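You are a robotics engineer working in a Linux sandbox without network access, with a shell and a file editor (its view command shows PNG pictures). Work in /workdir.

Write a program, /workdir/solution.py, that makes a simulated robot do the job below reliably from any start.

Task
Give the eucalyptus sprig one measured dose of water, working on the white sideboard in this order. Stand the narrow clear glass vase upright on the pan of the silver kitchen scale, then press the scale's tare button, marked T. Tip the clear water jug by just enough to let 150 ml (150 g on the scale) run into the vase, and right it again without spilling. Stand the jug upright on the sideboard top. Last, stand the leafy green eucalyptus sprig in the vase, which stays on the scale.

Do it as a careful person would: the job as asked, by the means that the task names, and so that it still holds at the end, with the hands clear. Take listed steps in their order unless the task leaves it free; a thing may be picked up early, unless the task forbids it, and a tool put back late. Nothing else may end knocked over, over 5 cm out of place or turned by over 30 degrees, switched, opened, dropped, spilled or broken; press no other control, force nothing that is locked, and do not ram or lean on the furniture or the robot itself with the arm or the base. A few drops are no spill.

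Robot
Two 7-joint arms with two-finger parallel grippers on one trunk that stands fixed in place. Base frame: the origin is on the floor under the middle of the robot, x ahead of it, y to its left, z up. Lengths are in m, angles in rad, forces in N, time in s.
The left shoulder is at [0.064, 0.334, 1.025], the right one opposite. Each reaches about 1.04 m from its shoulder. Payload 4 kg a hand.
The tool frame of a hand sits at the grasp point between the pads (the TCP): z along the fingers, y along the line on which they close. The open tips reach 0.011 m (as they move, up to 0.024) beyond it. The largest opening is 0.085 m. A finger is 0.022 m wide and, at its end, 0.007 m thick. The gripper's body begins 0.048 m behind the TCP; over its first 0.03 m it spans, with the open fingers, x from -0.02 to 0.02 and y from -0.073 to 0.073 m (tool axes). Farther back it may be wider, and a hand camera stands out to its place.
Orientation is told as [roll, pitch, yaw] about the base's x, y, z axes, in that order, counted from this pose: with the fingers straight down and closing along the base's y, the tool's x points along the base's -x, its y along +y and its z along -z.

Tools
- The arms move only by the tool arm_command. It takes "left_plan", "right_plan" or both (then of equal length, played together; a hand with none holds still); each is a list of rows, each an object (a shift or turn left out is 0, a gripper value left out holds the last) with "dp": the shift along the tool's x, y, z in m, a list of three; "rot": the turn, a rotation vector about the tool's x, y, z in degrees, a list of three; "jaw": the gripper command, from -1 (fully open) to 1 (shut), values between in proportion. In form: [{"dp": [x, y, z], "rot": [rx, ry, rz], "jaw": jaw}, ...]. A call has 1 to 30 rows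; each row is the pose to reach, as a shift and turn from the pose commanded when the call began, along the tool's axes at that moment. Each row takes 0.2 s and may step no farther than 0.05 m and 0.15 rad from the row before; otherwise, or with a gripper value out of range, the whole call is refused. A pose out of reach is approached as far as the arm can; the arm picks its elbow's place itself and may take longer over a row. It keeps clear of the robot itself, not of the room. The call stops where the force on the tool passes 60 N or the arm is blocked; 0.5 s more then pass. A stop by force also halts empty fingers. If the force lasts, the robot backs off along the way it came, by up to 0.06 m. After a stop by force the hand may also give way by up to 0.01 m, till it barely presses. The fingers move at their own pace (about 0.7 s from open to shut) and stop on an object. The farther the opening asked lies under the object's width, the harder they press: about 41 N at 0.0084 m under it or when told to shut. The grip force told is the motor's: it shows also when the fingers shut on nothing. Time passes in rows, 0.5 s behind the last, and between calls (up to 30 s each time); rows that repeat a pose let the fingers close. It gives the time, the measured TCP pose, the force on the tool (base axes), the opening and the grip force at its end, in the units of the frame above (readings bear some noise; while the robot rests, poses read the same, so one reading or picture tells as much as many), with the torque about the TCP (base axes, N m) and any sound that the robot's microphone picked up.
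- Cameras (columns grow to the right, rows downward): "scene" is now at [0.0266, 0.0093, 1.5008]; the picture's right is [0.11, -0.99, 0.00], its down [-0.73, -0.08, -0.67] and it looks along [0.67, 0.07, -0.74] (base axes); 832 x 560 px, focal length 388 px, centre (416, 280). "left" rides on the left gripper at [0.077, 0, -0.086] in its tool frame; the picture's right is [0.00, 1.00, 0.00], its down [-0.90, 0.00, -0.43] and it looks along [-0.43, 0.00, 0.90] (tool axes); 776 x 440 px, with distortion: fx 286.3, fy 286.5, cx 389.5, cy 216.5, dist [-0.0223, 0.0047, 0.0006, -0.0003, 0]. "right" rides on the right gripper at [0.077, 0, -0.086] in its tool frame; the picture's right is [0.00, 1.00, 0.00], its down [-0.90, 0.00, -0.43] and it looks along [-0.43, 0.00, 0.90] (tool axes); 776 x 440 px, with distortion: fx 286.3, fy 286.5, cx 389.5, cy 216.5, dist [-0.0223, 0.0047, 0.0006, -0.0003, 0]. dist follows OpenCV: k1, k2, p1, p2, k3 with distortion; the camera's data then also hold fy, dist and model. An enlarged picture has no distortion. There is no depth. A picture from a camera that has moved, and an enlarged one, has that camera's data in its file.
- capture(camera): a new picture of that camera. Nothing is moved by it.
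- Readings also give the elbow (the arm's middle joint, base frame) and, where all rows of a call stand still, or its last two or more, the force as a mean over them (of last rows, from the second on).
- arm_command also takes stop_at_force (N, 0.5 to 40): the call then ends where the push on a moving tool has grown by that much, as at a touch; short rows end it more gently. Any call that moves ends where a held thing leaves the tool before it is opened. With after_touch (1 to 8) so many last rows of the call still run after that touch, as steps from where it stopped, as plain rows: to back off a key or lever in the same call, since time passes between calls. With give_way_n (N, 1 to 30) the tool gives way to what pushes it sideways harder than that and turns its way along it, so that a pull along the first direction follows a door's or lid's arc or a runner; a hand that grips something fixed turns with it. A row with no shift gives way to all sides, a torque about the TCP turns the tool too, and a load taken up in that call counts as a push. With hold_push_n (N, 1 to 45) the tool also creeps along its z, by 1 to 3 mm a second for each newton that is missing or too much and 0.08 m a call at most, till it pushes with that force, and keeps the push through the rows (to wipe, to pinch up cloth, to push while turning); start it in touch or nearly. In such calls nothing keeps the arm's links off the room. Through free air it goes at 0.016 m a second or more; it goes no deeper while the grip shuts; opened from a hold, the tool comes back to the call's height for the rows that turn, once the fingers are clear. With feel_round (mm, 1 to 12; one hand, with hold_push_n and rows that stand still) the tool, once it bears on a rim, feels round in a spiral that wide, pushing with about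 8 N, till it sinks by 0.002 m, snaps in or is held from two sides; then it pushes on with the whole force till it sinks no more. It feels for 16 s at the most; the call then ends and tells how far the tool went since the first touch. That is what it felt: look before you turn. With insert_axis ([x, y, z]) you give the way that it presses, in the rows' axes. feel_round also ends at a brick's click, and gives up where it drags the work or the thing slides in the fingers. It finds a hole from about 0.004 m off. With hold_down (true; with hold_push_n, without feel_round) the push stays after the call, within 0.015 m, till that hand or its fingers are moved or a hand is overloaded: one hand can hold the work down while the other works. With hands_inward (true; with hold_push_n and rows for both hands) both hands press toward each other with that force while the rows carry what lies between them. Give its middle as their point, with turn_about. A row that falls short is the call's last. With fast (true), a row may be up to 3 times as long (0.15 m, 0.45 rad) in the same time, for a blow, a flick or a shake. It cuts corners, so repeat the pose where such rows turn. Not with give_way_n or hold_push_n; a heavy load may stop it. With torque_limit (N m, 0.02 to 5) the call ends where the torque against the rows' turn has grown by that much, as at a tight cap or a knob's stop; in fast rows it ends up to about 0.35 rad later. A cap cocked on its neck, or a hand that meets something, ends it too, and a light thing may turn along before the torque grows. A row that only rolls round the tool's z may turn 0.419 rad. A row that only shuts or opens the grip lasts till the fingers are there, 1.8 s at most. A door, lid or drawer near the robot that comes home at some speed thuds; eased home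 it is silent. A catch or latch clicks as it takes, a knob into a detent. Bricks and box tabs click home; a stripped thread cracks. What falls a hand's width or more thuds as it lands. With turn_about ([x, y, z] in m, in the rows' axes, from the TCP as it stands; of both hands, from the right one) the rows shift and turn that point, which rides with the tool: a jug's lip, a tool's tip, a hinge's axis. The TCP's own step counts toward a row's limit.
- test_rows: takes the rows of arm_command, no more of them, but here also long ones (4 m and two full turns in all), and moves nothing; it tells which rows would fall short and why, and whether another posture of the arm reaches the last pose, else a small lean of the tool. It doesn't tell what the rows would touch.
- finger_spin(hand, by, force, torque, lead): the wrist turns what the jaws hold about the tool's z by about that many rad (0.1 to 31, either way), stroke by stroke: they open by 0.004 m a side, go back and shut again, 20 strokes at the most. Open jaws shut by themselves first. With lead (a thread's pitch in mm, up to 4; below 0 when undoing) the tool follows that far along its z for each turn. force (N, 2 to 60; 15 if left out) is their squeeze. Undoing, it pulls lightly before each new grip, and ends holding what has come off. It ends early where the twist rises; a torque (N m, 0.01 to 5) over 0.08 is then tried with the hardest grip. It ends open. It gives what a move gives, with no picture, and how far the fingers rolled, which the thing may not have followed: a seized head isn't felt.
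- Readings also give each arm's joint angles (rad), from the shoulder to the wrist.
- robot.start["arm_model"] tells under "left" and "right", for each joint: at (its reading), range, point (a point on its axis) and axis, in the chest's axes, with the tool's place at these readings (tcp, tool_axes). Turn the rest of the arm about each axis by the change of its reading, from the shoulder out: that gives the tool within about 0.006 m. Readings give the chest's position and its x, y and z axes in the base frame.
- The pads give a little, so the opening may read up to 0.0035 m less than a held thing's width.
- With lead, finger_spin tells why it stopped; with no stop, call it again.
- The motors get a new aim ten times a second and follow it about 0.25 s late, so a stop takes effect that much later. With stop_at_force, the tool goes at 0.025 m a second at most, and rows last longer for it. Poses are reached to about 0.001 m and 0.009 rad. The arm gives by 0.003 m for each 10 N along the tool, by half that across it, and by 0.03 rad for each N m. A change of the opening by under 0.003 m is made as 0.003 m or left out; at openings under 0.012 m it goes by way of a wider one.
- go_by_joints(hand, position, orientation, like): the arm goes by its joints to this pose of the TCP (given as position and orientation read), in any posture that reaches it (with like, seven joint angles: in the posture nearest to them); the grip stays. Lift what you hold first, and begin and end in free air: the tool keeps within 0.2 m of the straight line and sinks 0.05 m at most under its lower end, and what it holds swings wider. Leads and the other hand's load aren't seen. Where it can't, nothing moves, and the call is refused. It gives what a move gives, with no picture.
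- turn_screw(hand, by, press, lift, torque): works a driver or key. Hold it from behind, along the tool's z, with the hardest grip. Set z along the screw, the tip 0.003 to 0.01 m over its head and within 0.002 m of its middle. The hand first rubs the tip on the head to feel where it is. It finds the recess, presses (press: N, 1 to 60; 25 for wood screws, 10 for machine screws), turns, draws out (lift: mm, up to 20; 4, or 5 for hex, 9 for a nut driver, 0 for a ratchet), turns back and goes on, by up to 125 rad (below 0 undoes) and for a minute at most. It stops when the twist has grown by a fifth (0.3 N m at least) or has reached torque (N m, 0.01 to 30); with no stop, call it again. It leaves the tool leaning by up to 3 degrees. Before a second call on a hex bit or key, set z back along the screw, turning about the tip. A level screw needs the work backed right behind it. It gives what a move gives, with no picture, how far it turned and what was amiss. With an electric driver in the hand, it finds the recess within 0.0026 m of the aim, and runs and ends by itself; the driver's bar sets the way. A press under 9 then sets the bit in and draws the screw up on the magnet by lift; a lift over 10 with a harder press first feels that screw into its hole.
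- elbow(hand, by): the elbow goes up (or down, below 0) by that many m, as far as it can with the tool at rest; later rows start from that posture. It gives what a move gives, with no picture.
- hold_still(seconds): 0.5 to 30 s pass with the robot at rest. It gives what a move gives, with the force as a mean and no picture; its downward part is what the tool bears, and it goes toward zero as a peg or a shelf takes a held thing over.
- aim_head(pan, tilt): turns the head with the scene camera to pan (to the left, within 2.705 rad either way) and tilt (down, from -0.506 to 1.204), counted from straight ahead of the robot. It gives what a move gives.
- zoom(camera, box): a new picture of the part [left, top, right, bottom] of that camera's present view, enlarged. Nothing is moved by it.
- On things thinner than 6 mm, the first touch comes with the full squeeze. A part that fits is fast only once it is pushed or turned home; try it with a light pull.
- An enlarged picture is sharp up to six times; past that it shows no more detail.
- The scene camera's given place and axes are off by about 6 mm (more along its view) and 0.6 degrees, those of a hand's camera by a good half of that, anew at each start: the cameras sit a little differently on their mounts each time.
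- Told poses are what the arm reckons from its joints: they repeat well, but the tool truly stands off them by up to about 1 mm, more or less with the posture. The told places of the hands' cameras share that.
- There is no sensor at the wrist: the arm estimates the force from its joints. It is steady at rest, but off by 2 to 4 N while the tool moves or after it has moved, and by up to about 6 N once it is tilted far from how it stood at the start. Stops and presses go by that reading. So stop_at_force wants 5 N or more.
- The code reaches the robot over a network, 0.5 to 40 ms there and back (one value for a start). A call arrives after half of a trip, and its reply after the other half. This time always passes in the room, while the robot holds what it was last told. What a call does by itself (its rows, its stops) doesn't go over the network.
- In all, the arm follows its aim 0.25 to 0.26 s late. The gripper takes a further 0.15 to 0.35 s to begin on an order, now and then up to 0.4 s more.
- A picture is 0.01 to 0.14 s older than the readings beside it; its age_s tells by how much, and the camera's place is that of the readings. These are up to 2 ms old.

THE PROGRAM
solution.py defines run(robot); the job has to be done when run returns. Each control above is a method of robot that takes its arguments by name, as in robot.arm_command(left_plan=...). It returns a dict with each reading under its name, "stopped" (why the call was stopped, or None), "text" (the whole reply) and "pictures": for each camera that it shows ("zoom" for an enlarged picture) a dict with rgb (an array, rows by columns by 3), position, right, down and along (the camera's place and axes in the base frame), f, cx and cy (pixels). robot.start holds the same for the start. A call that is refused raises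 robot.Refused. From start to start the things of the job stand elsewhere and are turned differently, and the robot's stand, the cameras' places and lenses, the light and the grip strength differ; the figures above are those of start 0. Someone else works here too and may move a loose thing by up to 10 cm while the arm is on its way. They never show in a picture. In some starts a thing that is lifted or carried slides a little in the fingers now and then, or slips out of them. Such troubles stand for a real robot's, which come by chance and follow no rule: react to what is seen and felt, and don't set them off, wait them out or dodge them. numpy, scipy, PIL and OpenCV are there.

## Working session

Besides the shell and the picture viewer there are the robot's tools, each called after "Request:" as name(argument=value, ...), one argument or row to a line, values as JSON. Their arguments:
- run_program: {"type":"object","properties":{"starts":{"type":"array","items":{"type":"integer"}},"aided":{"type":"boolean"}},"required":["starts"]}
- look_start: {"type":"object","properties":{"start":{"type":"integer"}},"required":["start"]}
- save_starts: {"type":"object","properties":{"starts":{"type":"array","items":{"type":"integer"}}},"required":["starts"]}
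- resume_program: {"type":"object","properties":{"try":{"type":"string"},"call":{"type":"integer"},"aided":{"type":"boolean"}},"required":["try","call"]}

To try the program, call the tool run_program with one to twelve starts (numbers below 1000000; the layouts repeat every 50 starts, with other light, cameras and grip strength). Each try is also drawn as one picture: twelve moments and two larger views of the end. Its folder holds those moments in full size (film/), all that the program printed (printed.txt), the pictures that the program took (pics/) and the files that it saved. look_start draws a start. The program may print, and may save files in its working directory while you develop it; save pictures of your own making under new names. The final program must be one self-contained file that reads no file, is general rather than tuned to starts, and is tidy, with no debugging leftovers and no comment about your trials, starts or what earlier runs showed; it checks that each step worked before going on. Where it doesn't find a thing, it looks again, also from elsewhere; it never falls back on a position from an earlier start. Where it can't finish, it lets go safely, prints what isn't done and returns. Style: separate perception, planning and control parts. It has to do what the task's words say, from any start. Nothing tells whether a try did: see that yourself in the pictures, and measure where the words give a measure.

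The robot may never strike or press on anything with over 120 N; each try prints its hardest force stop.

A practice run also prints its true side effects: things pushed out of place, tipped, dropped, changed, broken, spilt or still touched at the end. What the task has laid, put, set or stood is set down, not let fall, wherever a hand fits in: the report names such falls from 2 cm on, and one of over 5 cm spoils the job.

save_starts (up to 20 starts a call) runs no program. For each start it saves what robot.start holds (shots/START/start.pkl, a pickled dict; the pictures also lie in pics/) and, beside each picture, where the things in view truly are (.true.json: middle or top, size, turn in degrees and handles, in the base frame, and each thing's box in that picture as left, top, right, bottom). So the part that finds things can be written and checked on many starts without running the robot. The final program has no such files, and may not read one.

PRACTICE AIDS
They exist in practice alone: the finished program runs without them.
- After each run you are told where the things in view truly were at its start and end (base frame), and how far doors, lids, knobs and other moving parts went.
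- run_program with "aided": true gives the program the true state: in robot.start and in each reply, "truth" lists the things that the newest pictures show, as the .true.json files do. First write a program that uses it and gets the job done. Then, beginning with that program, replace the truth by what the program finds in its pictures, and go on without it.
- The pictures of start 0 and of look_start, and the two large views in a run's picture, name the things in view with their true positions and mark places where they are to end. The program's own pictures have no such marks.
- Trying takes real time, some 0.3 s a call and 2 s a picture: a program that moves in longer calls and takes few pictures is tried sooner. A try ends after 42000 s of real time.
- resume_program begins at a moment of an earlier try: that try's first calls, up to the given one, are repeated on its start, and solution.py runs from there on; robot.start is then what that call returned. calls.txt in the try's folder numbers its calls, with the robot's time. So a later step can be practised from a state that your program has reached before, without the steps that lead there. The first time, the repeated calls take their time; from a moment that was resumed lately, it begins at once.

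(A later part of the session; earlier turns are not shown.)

```bash
cd /workdir && ls runs/039_start129/pics/ && wc -l src/*.py && cat src/5_job.py
```

```text
354_left.json
354_left.png
355_right.json
355_right.png
356_scene.json
356_scene.png
357_zoom.json
357_zoom.png
358_zoom.json
358_zoom.png
  184 src/0_head.py
  561 src/1_perception.py
  226 src/2_arm.py
  362 src/3_plans.py
  134 src/4_hand.py
  423 src/5_job.py
 1890 total
# ======================================================================================
# The job
# ======================================================================================

LIFT = 0.04                     # takes a thing's foot over the scale
STOP_TIME = 0.8                 # s for which the water runs on after the last reading
STREAM_PUSH = 1                 # g that the falling water adds to a reading
GUSH = 20                       # g/s at which the jug is drawn back at once
CLOSE_ENOUGH = 3                # g
TOO_MUCH = 10                   # g


class Job:
    def __init__(self, robot):
        self.robot, self.readings = robot, dict(robot.start)
        self.left, self.right = (Hand(robot, side, self.readings) for side in ("left", "right"))
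        self.sight = Sight(robot, self.left, self.right)
        self.world = self.sight.world
        self.pour_yaw = None    # of the jug, while it is lifted for pouring
        self.water = 0          # g in the vase, as last read

    # ---- Moves that the steps share

    def space(self, hand, without=None):
        other = self.right if hand is self.left else self.left
        return self.world.space(other.balls(), without or hand.load)

    def best(self, hand, plans, opening, touched=None):
        return hand.arm.choose(plans, hand.posture, self.space(hand, touched), hand_balls(opening))

    def choose(self, hand, plans, opening, touched=None):
        plan = self.best(hand, plans, opening, touched)
        if plan is None:
            raise Trouble(f"the {hand.side} arm cannot get at its work")
        return plan

    def park(self, hand):
        hand.swing(REST, self.space(hand))
        hand.set_opening(WIDE)

    def let_go(self, hand):
        """Set down what the hand holds, open it and draw it back."""
        hand.wait(1.0)
        load, (plan, _) = hand.holds() and hand.load, hand.errand
        if load is VASE:
            self.set_vase_down(plan["grip"] @ inverse(VASE_GRIP))
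        elif load is JUG and self.pour_yaw is not None:
            self.stand_jug()
        else:
            if load is SPRIG:
                self.lay_sprig_back(plan)
            self.release(hand, backed(hand.pose, 0.07))

    def clear_hands(self):
        for hand in (self.left, self.right):
            if hand.errand:
                self.let_go(hand)
        for hand in (self.left, self.right):
            self.park(hand)

    def look_round(self):
        """Find everything anew; failing that, once more with the hands' cameras elsewhere."""
        self.clear_hands()
        try:
            self.sight.survey()
        except Trouble:
            views = self.sight.wide_views(self.left.camera, self.right.camera)
            for hand in (self.left, self.right):
                hand.swing(LOOKOUT, self.space(hand))
            self.sight.survey(views)

    def approach(self, hand, shape, plans, opening):
        """Bring the fingers up to a thing, following it if it is moved; tell the plan."""
        hand.set_opening(opening)
        hand_hides_it = False
        for _ in range(5):
            plan, assumed = self.choose(hand, plans(), opening, shape), self.world[shape]
            hand.swing(plan.posture, self.space(hand))
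            self.sight.locate(shape, hand.camera)
            if near(assumed, self.world[shape], 0.015, 5):
                plan = plan.following(self.world[shape] @ inverse(assumed))
                hand.errand = plan, opening
                hand.move(plan["before"], speed=0.1)
                if hand_hides_it or self.sight.unmoved(shape, hand.camera):
                    return plan
                hand.move(plan["hover"], speed=0.1)
                hand_hides_it = self.sight.unmoved(shape, hand.camera)
        raise Trouble(f"the {shape.name} does not stay in one place")

    def take(self, hand, shape, plans, opening, widths, closings=(0,)):
        """Grip a thing, and check that the fingers stop between the two widths."""
        plan = self.approach(hand, shape, plans, opening)
        hand.reach(plan["grip"])
        for closed in closings:
            if not hand.holds(force=10):
                hand.set_opening(closed)
        if not (hand.holds() and widths[0] < hand.opening < widths[1]):
            raise Trouble(f"the fingers missed the {shape.name}")
        hand.load, hand.grip = shape, inverse(hand.pose) @ self.world[shape]
        return plan

    def release(self, hand, *away):
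        """Open the fingers as wide as they came, and leave by these poses."""
        if hand.load:
            self.world.poses[hand.load] = hand.pose @ hand.grip
        hand.set_opening(hand.errand[1])
        hand.load = hand.errand = self.pour_yaw = None
        hand.move(*away, speed=0.08)

    def carry(self, hand, pose):
        """Take the hand's load to a pose, round whatever stands in the way."""
        balls = np.vstack([hand_balls(hand.opening), hand.load_balls()])
        hand.move(*self.space(hand).way(hand.pose, pose @ inverse(hand.grip), balls),
                  speed=0.08, turn_speed=15)

    def watch(self):
        """Hold the right hand's camera where it sees the display and the vase's mouth."""
        self.right.set_opening(WIDE)
        plan = self.choose(self.right, watch_plans(self.world), WIDE)
        self.right.swing(plan.posture, self.space(self.right))
        self.check_vase()

    def check_vase(self):
        self.sight.locate(SCALE, self.right.camera)
        self.sight.locate(VASE, self.right.camera)
        if not self.world.vase_on_pan():
            raise Trouble("the vase does not stand on the pan")

    def steady_weight(self):
        """The display's reading once it has settled."""
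        last = None
        for _ in range(8):
            self.right.wait(0.8)
            grams = self.sight.weight()
            if None not in (grams, last) and abs(grams - last) <= 1:
                return (grams + last) / 2
            last = grams
        raise Trouble("the display cannot be read")

    # ---- The vase and the tare

    def stand_vase(self):
        hand = self.right
        if self.world.vase_on_pan():
            return
        plan = self.take(hand, VASE, lambda: vase_plans(self.world), WIDE, (0.06, 0.08))
        hand.grip = inverse(VASE_GRIP)
        vase = plan["down"] @ hand.grip
        hand.move(moved(hand.pose, LIFT * Z), speed=0.06)
        self.sight.refresh(SCALE)
        self.set_vase_down(moved(vase, self.world.pan_spot() - origin_of(vase)))
        self.check_vase()

    def set_vase_down(self, vase):
        """Carry the vase to this pose, and let go once it stands there upright."""
        hand = self.right
        self.sight.check_grip(hand)
        self.carry(hand, moved(vase, (TOP + LIFT - vase[2, 3]) * Z))
        self.sight.check_grip(hand)
        for _ in range(4):
            hand.move(moved(vase, 0.015 * Z) @ inverse(hand.grip), speed=0.05, turn_speed=15)
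            hand.lower(LIFT)
            self.sight.check_grip(hand)
            if tilt_of(hand.pose @ hand.grip) < 4:
                break
        self.release(hand, backed(hand.pose, 0.07), moved(backed(hand.pose, 0.13), 0.05 * Z))

    def tare(self):
        hand = self.right
        for force in (7, 12, 22, 40):
            plan = self.approach(hand, SCALE, lambda: tare_plans(self.world), 0)
            hand.move(plan["over"], speed=0.1)
            hand.feel(moved(plan["press"], -(0.006 + 0.0004 * force) * Z), force=force, speed=0.01)
            hand.move(plan["over"], plan["hover"], speed=0.1)
            hand.errand = None
            if abs(self.steady_weight()) <= 1.5:
                return
        raise Trouble("the display does not go to zero")

    # ---- The jug

    def ready_jug(self):
        """Turn the jug, and slide it nearer if need be, till the arm can lift it and pour."""
        hand, world = self.left, self.world

        def pour_cost(jug):
            plan = self.best(hand, pour_plans(world, jug), HANDLE_OPENING, JUG)
            return plan.cost if plan else np.inf

        for _ in range(7):
            self.sight.locate(JUG, hand.camera)
            spot = np.minimum(origin_of(world[JUG]), (LIFTING_X, np.inf, np.inf))
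            costs = {yaw: pour_cost(make_pose(spot, yaw * Z))
                     + abs(wrapped(yaw - yaw_of(world[JUG]))) / 60 for yaw in (70, 85, 100, 115)}
            wanted = min(costs, key=costs.get)
            if pour_cost(world[JUG]) < costs[wanted] + 1.5:
                return
            far = world[JUG][0, 3] > LIFTING_X + 0.035
            turned = abs(wrapped(wanted - yaw_of(world[JUG]))) < 10
            if (far or turned) and self.best(hand, slide_plans(world), HANDLE_OPENING, JUG):
                self.slide_jug()
            else:
                self.turn_jug(wanted)
        raise Trouble("the jug does not get to where it can be lifted")

    def turn_jug(self, yaw):
        hand = self.left
        plan = self.take(hand, JUG, lambda: turn_plans(self.world, yaw), RIM_OPENING,
                         (0.002, 0.016))
        hand.move(*moved(np.array([plan["grip"], plan["half"], plan["turned"]]), 0.002 * Z),
                  speed=0.05, turn_speed=20)
        self.release(hand, backed(hand.pose, 0.09))

    def slide_jug(self):
        hand = self.left
        plan = self.take(hand, JUG, lambda: slide_plans(self.world), HANDLE_OPENING, (0.011, 0.026))
        hand.move(*moved(np.array([plan["grip"], plan["slid"]]), 0.002 * Z), speed=0.05)
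        poses = handle_poses(hand.pose)
        self.release(hand, poses["before"], poses["hover"])

    def lift_jug(self):
        hand, world = self.left, self.world
        plan = self.take(hand, JUG, lambda: pour_plans(world, world[JUG]), HANDLE_OPENING,
                         (0.011, 0.021))
        self.pour_yaw = yaw_of(plan["upright"] @ inverse(holding(np.eye(4), SAG)))
        hand.move(holding(moved(world[JUG], 0.012 * Z), 0.6 * SAG), plan["lifted"],
                  speed=0.03, turn_speed=10)
        hand.grip = inverse(holding(np.eye(4), SAG))
        self.sight.held(hand)
        hand.move(moved(world[JUG], 0.055 * Z) @ inverse(hand.grip), speed=0.05, turn_speed=10)

    def tip_to(self, tilt):
        """Bring the jug to this tilt, with its lip where it belongs."""
        hand = self.left
        hand.move(pouring(self.world, self.pour_yaw, tilt) @ inverse(hand.grip),
                  speed=0.06, turn_speed=12)

    def tip_by(self, angle, shift=(0, 0, 0)):
        """Turn the jug about its lip at once."""
        hand = self.left
        jug = hand.pose @ hand.grip
        goal = moved(jug @ turn_about(LIP, -angle * Y), shift) @ inverse(hand.grip)
        rows = int(abs(angle) / 3.5) + 1
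        if hand.play(inverse(hand.pose) @ blend(hand.pose, goal, np.arange(1, rows + 1) / rows)):
            raise Trouble("the hand was stopped while pouring")

    def let_water_run(self):
        """Tip the jug by what the display shows, till the dose is all but full."""
        hand, times, weights = self.left, [], []
        for _ in range(120):
            weights.append(self.sight.weight())
            times.append(self.readings["time"])
            if weights[-1] is None:
                return
            flow = (weights[-1] - weights[-3:][0]) / max(times[-1] - times[-3:][0], STEP_TIME)
            missing = DOSE - weights[-1]
            if missing + STREAM_PUSH <= flow * STOP_TIME or not -4 < flow < GUSH:
                return
            step = tilt_step(missing, flow, begun=weights[-1] > weights[0] + 1)
            expected, jug = tipping_of(hand.pose @ hand.grip), self.sight.held(hand)
            tilt = tipping_of(jug)
            if tilt > LAST_TILT + 5:
                raise Trouble("the jug is empty")
            if tilt > expected + 1.5:       # it has slid in the fingers
                step -= tilt - expected
            astray = place(pouring(self.world, self.pour_yaw, tilt), LIP) - place(jug, LIP)
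            self.tip_by(step, np.clip(astray, -0.01, 0.01) * (length(astray) > 0.004))

    def pour(self):
        self.park(self.right)
        self.ready_jug()
        self.watch()
        self.water = self.steady_weight()
        if self.water >= DOSE - CLOSE_ENOUGH:
            return
        self.lift_jug()
        self.check_vase()
        self.carry(self.left, pouring(self.world, self.pour_yaw, 0))
        for tilt in (22, 38, 48, POURING_TILT):
            self.sight.held(self.left)
            self.tip_to(tilt)
        for _ in range(5):
            try:
                self.let_water_run()
            finally:
                self.tip_by(-6)
            self.water = self.steady_weight()
            if self.water >= DOSE - CLOSE_ENOUGH:
                return
        raise Trouble("the dose does not get full")

    def stand_jug(self):
        hand, world = self.left, self.world
        if hand.load is not JUG:
            return
        for tilt in (POURING_TILT - 5, 35, 18, 0):
            if tipping_of(hand.pose @ hand.grip) > tilt + 5:
                self.sight.check_grip(hand)
                self.tip_to(tilt)
        self.sight.check_grip(hand)
        self.sight.refresh(SPRIG)
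        plan = self.choose(hand, jug_rest_plans(world, hand.arm, hand.pose), HANDLE_OPENING)
        jug = plan["down"] @ inverse(holding(np.eye(4), SAG))
        self.carry(hand, moved(jug, 0.05 * Z))
        self.sight.check_grip(hand)
        hand.move(moved(jug, 0.015 * Z) @ inverse(hand.grip), speed=0.04, turn_speed=10)
        hand.lower(0.04)
        level = moved(jug @ POURING_GRIP, origin_of(hand.pose) - place(jug, HANDLE))
        poses = handle_poses(level)
        hand.move(blend(hand.pose, level, [0.7])[0], turn_speed=10)
        hand.grip = inverse(hand.pose) @ jug
        self.release(hand, level, poses["before"], poses["hover"])
        self.sight.locate(JUG, hand.camera)

    # ---- The sprig

    def ready_sprig(self):
        """Drag or push the lying sprig, if need be, till the hand can pick it up."""
        hand, world = self.left, self.world
        for _ in range(6):
            if self.best(hand, picking_plans(world), SPRIG_OPENING):
                return
            if self.best(hand, drag_plans(world, hand.arm), DRAG_OPENING):
                self.drag_sprig()
            else:
                self.push_sprig()
            self.sight.locate(SPRIG, hand.camera)
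        raise Trouble("the sprig does not get to where it can be picked up")

    def drag_sprig(self):
        hand = self.left
        plan = self.take(hand, SPRIG, lambda: drag_plans(self.world, hand.arm), DRAG_OPENING,
                         (0.03, 0.065), DRAG_PINCHES)
        hand.move(*moved(np.array([plan["grip"], plan["half"], plan["shifted"]]), 0.002 * Z),
                  speed=0.05, turn_speed=20)
        self.release(hand, plan["clear"])

    def push_sprig(self):
        hand = self.left
        plan = self.approach(hand, SPRIG, lambda: push_plans(self.world, hand.arm), 0)
        hand.reach(plan["grip"])
        hand.feel(plan["half"], plan["shifted"], force=10)
        self.release(hand, moved(hand.pose, 0.06 * Z))

    def stand_sprig(self):
        hand, world = self.left, self.world
        self.watch()
        self.water = self.steady_weight()
        self.ready_sprig()
        plan = self.take(hand, SPRIG, lambda: picking_plans(world), SPRIG_OPENING,
                         (0.033, 0.044), SPRIG_PINCHES)
        hand.move(plan["lifted"], speed=0.08)
        plan = self.choose(hand, insert_plans(world, hand.grip), SPRIG_OPENING)
        hand.swing(plan.posture, self.space(hand), hand.load_balls())
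        over, down = plan["over"] @ hand.grip, plan["down"] @ hand.grip
        self.thread_stem(over)
        hand.feel(down @ inverse(hand.grip), force=7)
        if hand.holds() and not near(hand.pose @ hand.grip, down, 0.02, 10):
            hand.move(over @ inverse(hand.grip), speed=0.05)
            raise Trouble("the sprig met something on its way into the vase")
        self.release(hand, moved(hand.pose, origin_of(plan["clear"]) - origin_of(plan["down"])))
        if self.steady_weight() < self.water + SPRIG_GRAMS / 2:
            raise Trouble("the scale does not bear the sprig")

    def thread_stem(self, over):
        """Bring the sprig to this pose over the vase, and its stem's end just into the mouth."""
        hand = self.left
        for _ in range(4):
            self.sight.held(hand)
            hand.move(over @ inverse(hand.grip), speed=0.05)
            self.sight.held(hand)
            hand.feel(moved(over, -0.045 * Z) @ inverse(hand.grip), force=7)
            self.sight.check_grip(hand)
            if length(place(hand.pose @ hand.grip, STEM[0]) - self.world.mouth()) < 0.03:
                return
            hand.move(moved(hand.pose, 0.05 * Z), speed=0.05)
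        raise Trouble("the stem does not find the vase's mouth")

    def lay_sprig_back(self, plan):
        hand = self.left
        if not near(hand.pose, plan["grip"], 0.15, 5):
            depth = (self.world.mouth() - place(hand.pose @ hand.grip, STEM[0]))[2]
            hand.move(moved(hand.pose, max(depth + 0.04, 0) * Z), speed=0.05)
            hand.swing(plan.posture, self.space(hand), hand.load_balls())
        hand.move(moved(plan["grip"], LIFT * Z), speed=0.08)
        hand.feel(plan["grip"])

    # ---- The whole

    def attempt(self, step, tries=5):
        """Do a step; after trouble, let go, look round and begin it anew. Tell if it worked."""
        for again in range(tries):
            try:
                if again:
                    self.look_round()
                    self.stand_vase()
                step()
                return True
            except (Trouble, self.robot.Refused) as trouble:
                print(f"Trouble: {trouble}")
        return False

    def do(self):
        """Do the steps in their order, as far as they work; tell what is left undone."""
        steps = {"find the things": self.look_round,
                 "stand the vase on the scale": self.stand_vase,
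                 "press the tare button": self.tare,
                 f"pour {DOSE} g of water": self.pour,
                 "stand the jug on the sideboard": self.stand_jug,
                 "stand the sprig in the vase": self.stand_sprig}
        undone = list(itertools.dropwhile(lambda name: self.attempt(steps[name]), steps))
        if self.water > DOSE + TOO_MUCH:
            undone.append(f"stop the water at {DOSE} g")
        if not any(self.attempt(self.clear_hands, tries=1) for _ in range(3)):
            undone.append("take the hands away")
        return undone


def run(robot):
    job = Job(robot)
    undone = job.do()
    print(f"The vase holds {job.water:.0f} g of water.")
    print(f"Not done: {'; '.join(undone)}." if undone else "The job is done.")
```

```bash
cd /workdir && cat src/0_head.py src/4_hand.py
```

```text
"""Give a eucalyptus sprig one measured dose of water.

The right hand stands the vase on the scale, presses the tare button and then holds
its camera where it sees the display, the vase and the jug's lip. The left hand turns
the jug's handle to where it can be held, pours by the display, stands the jug down
and stands the sprig in the vase.

Parts: the things, geometry, perception, planning, control, the job.
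Poses are 4 x 4 matrices in the base frame; lengths are in m, angles in degrees
(joint angles in rad).
"""
import contextlib
import itertools
import warnings
from dataclasses import dataclass, replace

import cv2
import numpy as np
from scipy.spatial import KDTree
from scipy.spatial.transform import Rotation

# ======================================================================================
# The things
# ======================================================================================

DOSE = 150                      # g of water
TOP = 0.82                      # height of the sideboard top
DEPTH = 0.44                    # from the wall to its front edge
AHEAD = np.array([0.78, 0.03, TOP])     # where the head looks first
NEAREST_THING = 0.56            # x that the hands stay short of till the top has been seen

# Vase: origin under the middle of its foot.
VASE_HEIGHT = 0.16
VASE_RIM = 0.0417               # radius of the middle of the rim
VASE_BORE = 0.033               # inner radius at its bottom
VASE_FLOOR = 0.013              # thickness of its bottom
VASE_HOLD = 0.085               # height at which the fingers take it

# Scale: origin in the middle of the pan, x away from the display.
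PAN = TOP + 0.018
BUTTON = np.array([-0.104, -0.055, 0.003])
BUTTON_RADIUS = 0.009
DISPLAY = np.array([-0.104, 0.0, 0.0])
DISPLAY_SIZE = np.array([0.024, 0.06, 0.0])
SCALE_MIDDLE = np.array([-0.018, 0.0, 0.0])
SCALE_SIZE = np.array([0.22, 0.17, 0.0])

# Jug: origin under the middle of its foot, x toward the handle.
JUG_HEIGHT = 0.21
JUG_RIM = 0.0485
JUG_BELLY = 0.06
JUG_FOOT = 0.05
JUG_WEIGHT = 15.0               # N, well filled
JUG_CENTRE = np.array([0.01, 0.0, 0.085])
LIP = np.array([-0.0615, 0.0, JUG_HEIGHT])
SPOUT_SPREAD = 24.0             # the angle round the rim over which the spout fades out
HANDLE = np.array([0.105, 0.0, 0.134])
GRAMS_PER_DEGREE = 23.0         # water that one more degree of tilt lets out

# Sprig, as it lies: x toward the tip, origin under the pair of leaves that the fingers take.
# Both leaves of that pair stand high off the top, so that they sit deep between the pads.
SPRIG_LEVEL = TOP + 0.007
SPRIG_GRAMS = 8
SPRIG_MIDDLE = np.array([-0.075, 0.0, 0.0])     # its centre of mass
SPRIG_SPREAD = 0.08             # how far from there its weight bears on the top, in the mean
LEAF_HEIGHT = 0.014
LEAF_SPACING = 0.024
STEM = np.array([[-223, 19, -3], [-161, 6, -3], [-136, 2, -3]]) / 1000     # its bare part
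LEAVES = np.array([                                                         # their outline
    [-128, 23, -1], [-137, -19, 1], [-122, -29, 1], [-96, -28, 3], [-73, -27, 7], [-49, -25, 0],
    [-26, -22, 3], [-2, -18, 7], [19, -14, 0], [47, -8, -1], [48, 4, 0], [44, 20, 0], [19, 16, 1],
    [-1, 17, 6], [-24, 17, 6], [-47, 18, 0], [-69, 20, 7], [-91, 24, 3], [-115, 29, 0],
    [-128, 23, -1]]) / 1000


class Trouble(Exception):
    """A step did not work out."""


# ======================================================================================
# Geometry
# ======================================================================================

X, Y, Z = np.eye(3)
inverse = np.linalg.inv


def make_pose(origin=(0, 0, 0), turn=(0, 0, 0)):
    """Pose, or stack of poses, from an origin and a rotation vector."""
    origin, turn = np.broadcast_arrays(np.asarray(origin, float), np.asarray(turn, float))
    pose = np.zeros(origin.shape[:-1] + (4, 4))
    rotation = Rotation.from_rotvec(np.radians(turn).reshape(-1, 3)).as_matrix()
    pose[..., :3, :3] = rotation.reshape(origin.shape + (3,))
    pose[..., :3, 3] = origin
    pose[..., 3, 3] = 1
    return pose


def turn_about(point, turn):
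    """The motion that turns about a point."""
    return make_pose(point, turn) @ make_pose(-np.asarray(point))


def moved(pose, shift):
    """The pose, shifted along the base's axes."""
    return make_pose(shift) @ pose


def backed(tool, distance):
    """The tool pose, drawn back along its fingers."""
    return tool @ make_pose(-distance * Z)


def tool_pose(point, heading, pitch):
    """Fingers at a point, with a heading and a downward pitch; the camera is on top."""
    return (make_pose(point, heading * Z) @ make_pose(turn=(90 + pitch) * Y)
            @ make_pose(turn=180 * Z))


def place(pose, points):
    """Where a point, or an array of points, of a posed thing lies."""
    points = np.asarray(points, float)
    placed = np.atleast_2d(points) @ np.swapaxes(pose[..., :3, :3], -1, -2)
    placed = placed + pose[..., None, :3, 3]
    return placed if points.ndim > 1 else placed[..., 0, :]


def origin_of(pose):
    return pose[..., :3, 3]


def turn_of(pose):
    return np.degrees(Rotation.from_matrix(pose[..., :3, :3]).as_rotvec())


def heading_of(vector):
    return np.degrees(np.arctan2(vector[1], vector[0]))


def yaw_of(pose):
    return wrapped(heading_of(pose[:3, 1]) - 90)


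def tilt_of(pose):
    return np.degrees(np.arccos(np.clip(pose[2, 2], -1, 1)))


def toward(heading):
    """Level unit vector, or vectors, of a heading."""
    angle = np.radians(heading)
    return np.stack([np.cos(angle), np.sin(angle), 0 * angle], -1)


def wrapped(angle):
    return (angle + 180) % 360 - 180


def length(vector):
    return np.linalg.norm(vector, axis=-1)


def gap(first, second):
    """Distance and angle between two poses."""
    change = inverse(first) @ second
    return length(origin_of(change)), length(turn_of(change))


def near(first, second, distance, angle):
    apart, turned = gap(first, second)
    return apart < distance and turned < angle


def blend(first, second, shares):
    """Poses at these shares of the straight way between two poses."""
    shares = np.asarray(shares, float)[:, None]
    turns = make_pose(turn=shares * turn_of(inverse(first) @ second))
    return moved(first @ turns, shares * (origin_of(second) - origin_of(first)))


def lattice(*axes):
    """Every combination of the values given for each axis, one to a row."""
    return np.stack(np.meshgrid(*axes, indexing="ij"), -1).reshape(-1, len(axes)).astype(float)


# ======================================================================================
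# Control
# ======================================================================================

class Hand:
    """Moves one arm and its gripper. Both hands share the dict of the newest readings."""

    def __init__(self, robot, side, readings):
        self.robot, self.side, self.readings = robot, side, readings
        self.arm = Arm(robot.start, side)
        self.camera = Camera(robot, side, robot.start["pictures"][side], self)
        self.load = None        # the shape that it holds
        self.grip = None        # that shape's pose in the tool frame
        self.errand = None      # the plan and the opening with which it last went up to a thing

    def reading(self, name):
        return np.array(self.readings[f"{self.side}_{name}"])

    @property
    def pose(self):
        turn = Rotation.from_euler("xyz", self.reading("orientation")).as_rotvec(degrees=True)
        return make_pose(self.reading("position"), turn) @ make_pose(turn=180 * Y)

    @property
    def posture(self):
        return self.reading("joint angles")

    @property
    def opening(self):
        return float(self.reading("gripper_width"))

    def play(self, steps, opening=None, **options):
        """Send rows, given as poses in the present tool frame; tell why they stopped."""
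        jaw = {} if opening is None else {"jaw": float(np.clip(1 - 2 * opening / WIDE, -1, 1))}
        rows = [{"dp": origin_of(step).tolist(), "rot": turn_of(step).tolist(), **jaw}
                for step in steps]
        self.readings.update(self.robot.arm_command(**{f"{self.side}_plan": rows}, **options))
        return self.readings["stopped"]

    def glide(self, poses, speed=0.15, turn_speed=28.0, **options):
        """Pass the poses with a soft start and end; tell why the motion stopped, if it did."""
        poses = [self.pose, *poses]
        times = [max(apart / speed, turned / turn_speed, 1e-3)
                 for apart, turned in map(gap, poses, poses[1:])]
        count = int(np.ceil(sum(times) / 0.2)) + 2
        pace = np.minimum(np.minimum(np.arange(count) + 1, count - np.arange(count)), 3)
        marks = np.interp(np.cumsum(pace) / pace.sum() * sum(times),
                          np.cumsum([0] + times), np.arange(len(poses)))
        legs = np.minimum(marks.astype(int), len(times) - 1)
        way = np.array([blend(poses[leg], poses[leg + 1], [mark - leg])[0]
                        for leg, mark in zip(legs, marks)])
        for part in np.array_split(way, -(-count // 30)):
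            stopped = self.play(inverse(self.pose) @ part, **options)
            if stopped:
                return stopped
            if not near(self.pose, part[-1], 0.012, 2.5):
                return "it fell short"
        return None

    def move(self, *poses, **options):
        """Pass the poses through free air."""
        stopped = self.glide(poses, **options)
        if stopped:
            raise Trouble(f"the {self.side} hand did not get through: {stopped}")

    def feel(self, *poses, force=8.0, speed=0.025):
        """Go slowly and stop at a touch; tell whether there was one."""
        return bool(self.glide(poses, speed=speed, stop_at_force=force))

    def reach(self, pose):
        """Go slowly to a pose close by a thing, which the fingers are not to touch."""
        if self.feel(pose, force=10) and not near(self.pose, pose, 0.004, 2):
            raise Trouble(f"the {self.side} fingers met something on their way")

    def lower(self, depth):
        """Go down till the load stands. A touch counts once a second try gets no farther."""
        goal = moved(self.pose, -depth * Z)
        touches = []
        while len(touches) < 2 or not near(*touches[-2:], 0.004, 2):
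            if len(touches) > 5 or not self.feel(goal, force=5.5, speed=0.012):
                raise Trouble(f"the {self.load.name} found no footing")
            touches.append(self.pose)

    def holds(self, force=2):
        """Whether the fingers press on something, by more than this force."""
        return self.reading("gripper_force") > force and self.opening > 0.002

    def set_opening(self, opening):
        """Drive the fingers toward an opening; tell the one that they reach."""
        if self.play([np.eye(4)], opening):
            self.play([np.eye(4)], opening)
        return self.opening

    def load_balls(self):
        """Balls in the tool frame that cover the load."""
        balls = BULK[self.load]
        return np.column_stack([place(self.grip, balls[:, :3]), balls[:, 3]])

    def balls(self):
        """Balls in the base frame that cover the hand and the forearm."""
        balls = hand_balls(self.opening)
        joints = self.arm.forward(self.posture[None])[1][0]
        return np.vstack([np.column_stack([place(self.pose, balls[:, :3]), balls[:, 3]]),
                          np.column_stack([np.linspace(joints[3], joints[5], 4), [0.06] * 4])])

    def swing(self, posture, space, carried=()):
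        """Go by the joints to a posture, keeping the hand and the carried balls clear."""
        if np.abs(posture - self.posture).max() > 0.05:
            balls = np.vstack([hand_balls(self.opening), *carried])
            for stage in self.arm.route(self.posture, posture, space, balls):
                self._swing_to(stage, splits=3)
            self.wait(0.5)

    def _swing_to(self, posture, splits):
        tool = self.arm.forward(posture[None])[0][0] @ make_pose(turn=180 * Y)
        with warnings.catch_warnings():
            warnings.simplefilter("ignore")     # level fingers: roll and yaw share an axis
            angles = Rotation.from_matrix(tool[:3, :3]).as_euler("xyz")
        try:
            self.readings.update(self.robot.go_by_joints(
                hand=self.side, position=origin_of(tool).tolist(),
                orientation=angles.tolist(), like=posture.tolist()))
        except self.robot.Refused:
            if not splits:
                raise
            self._swing_to((self.posture + posture) / 2, splits - 1)
            self._swing_to(posture, splits - 1)
        if self.readings["stopped"]:
            raise Trouble(f"the {self.side} arm was stopped: {self.readings['stopped']}")

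    def wait(self, seconds):
        self.readings.update(self.robot.hold_still(seconds=seconds))
```

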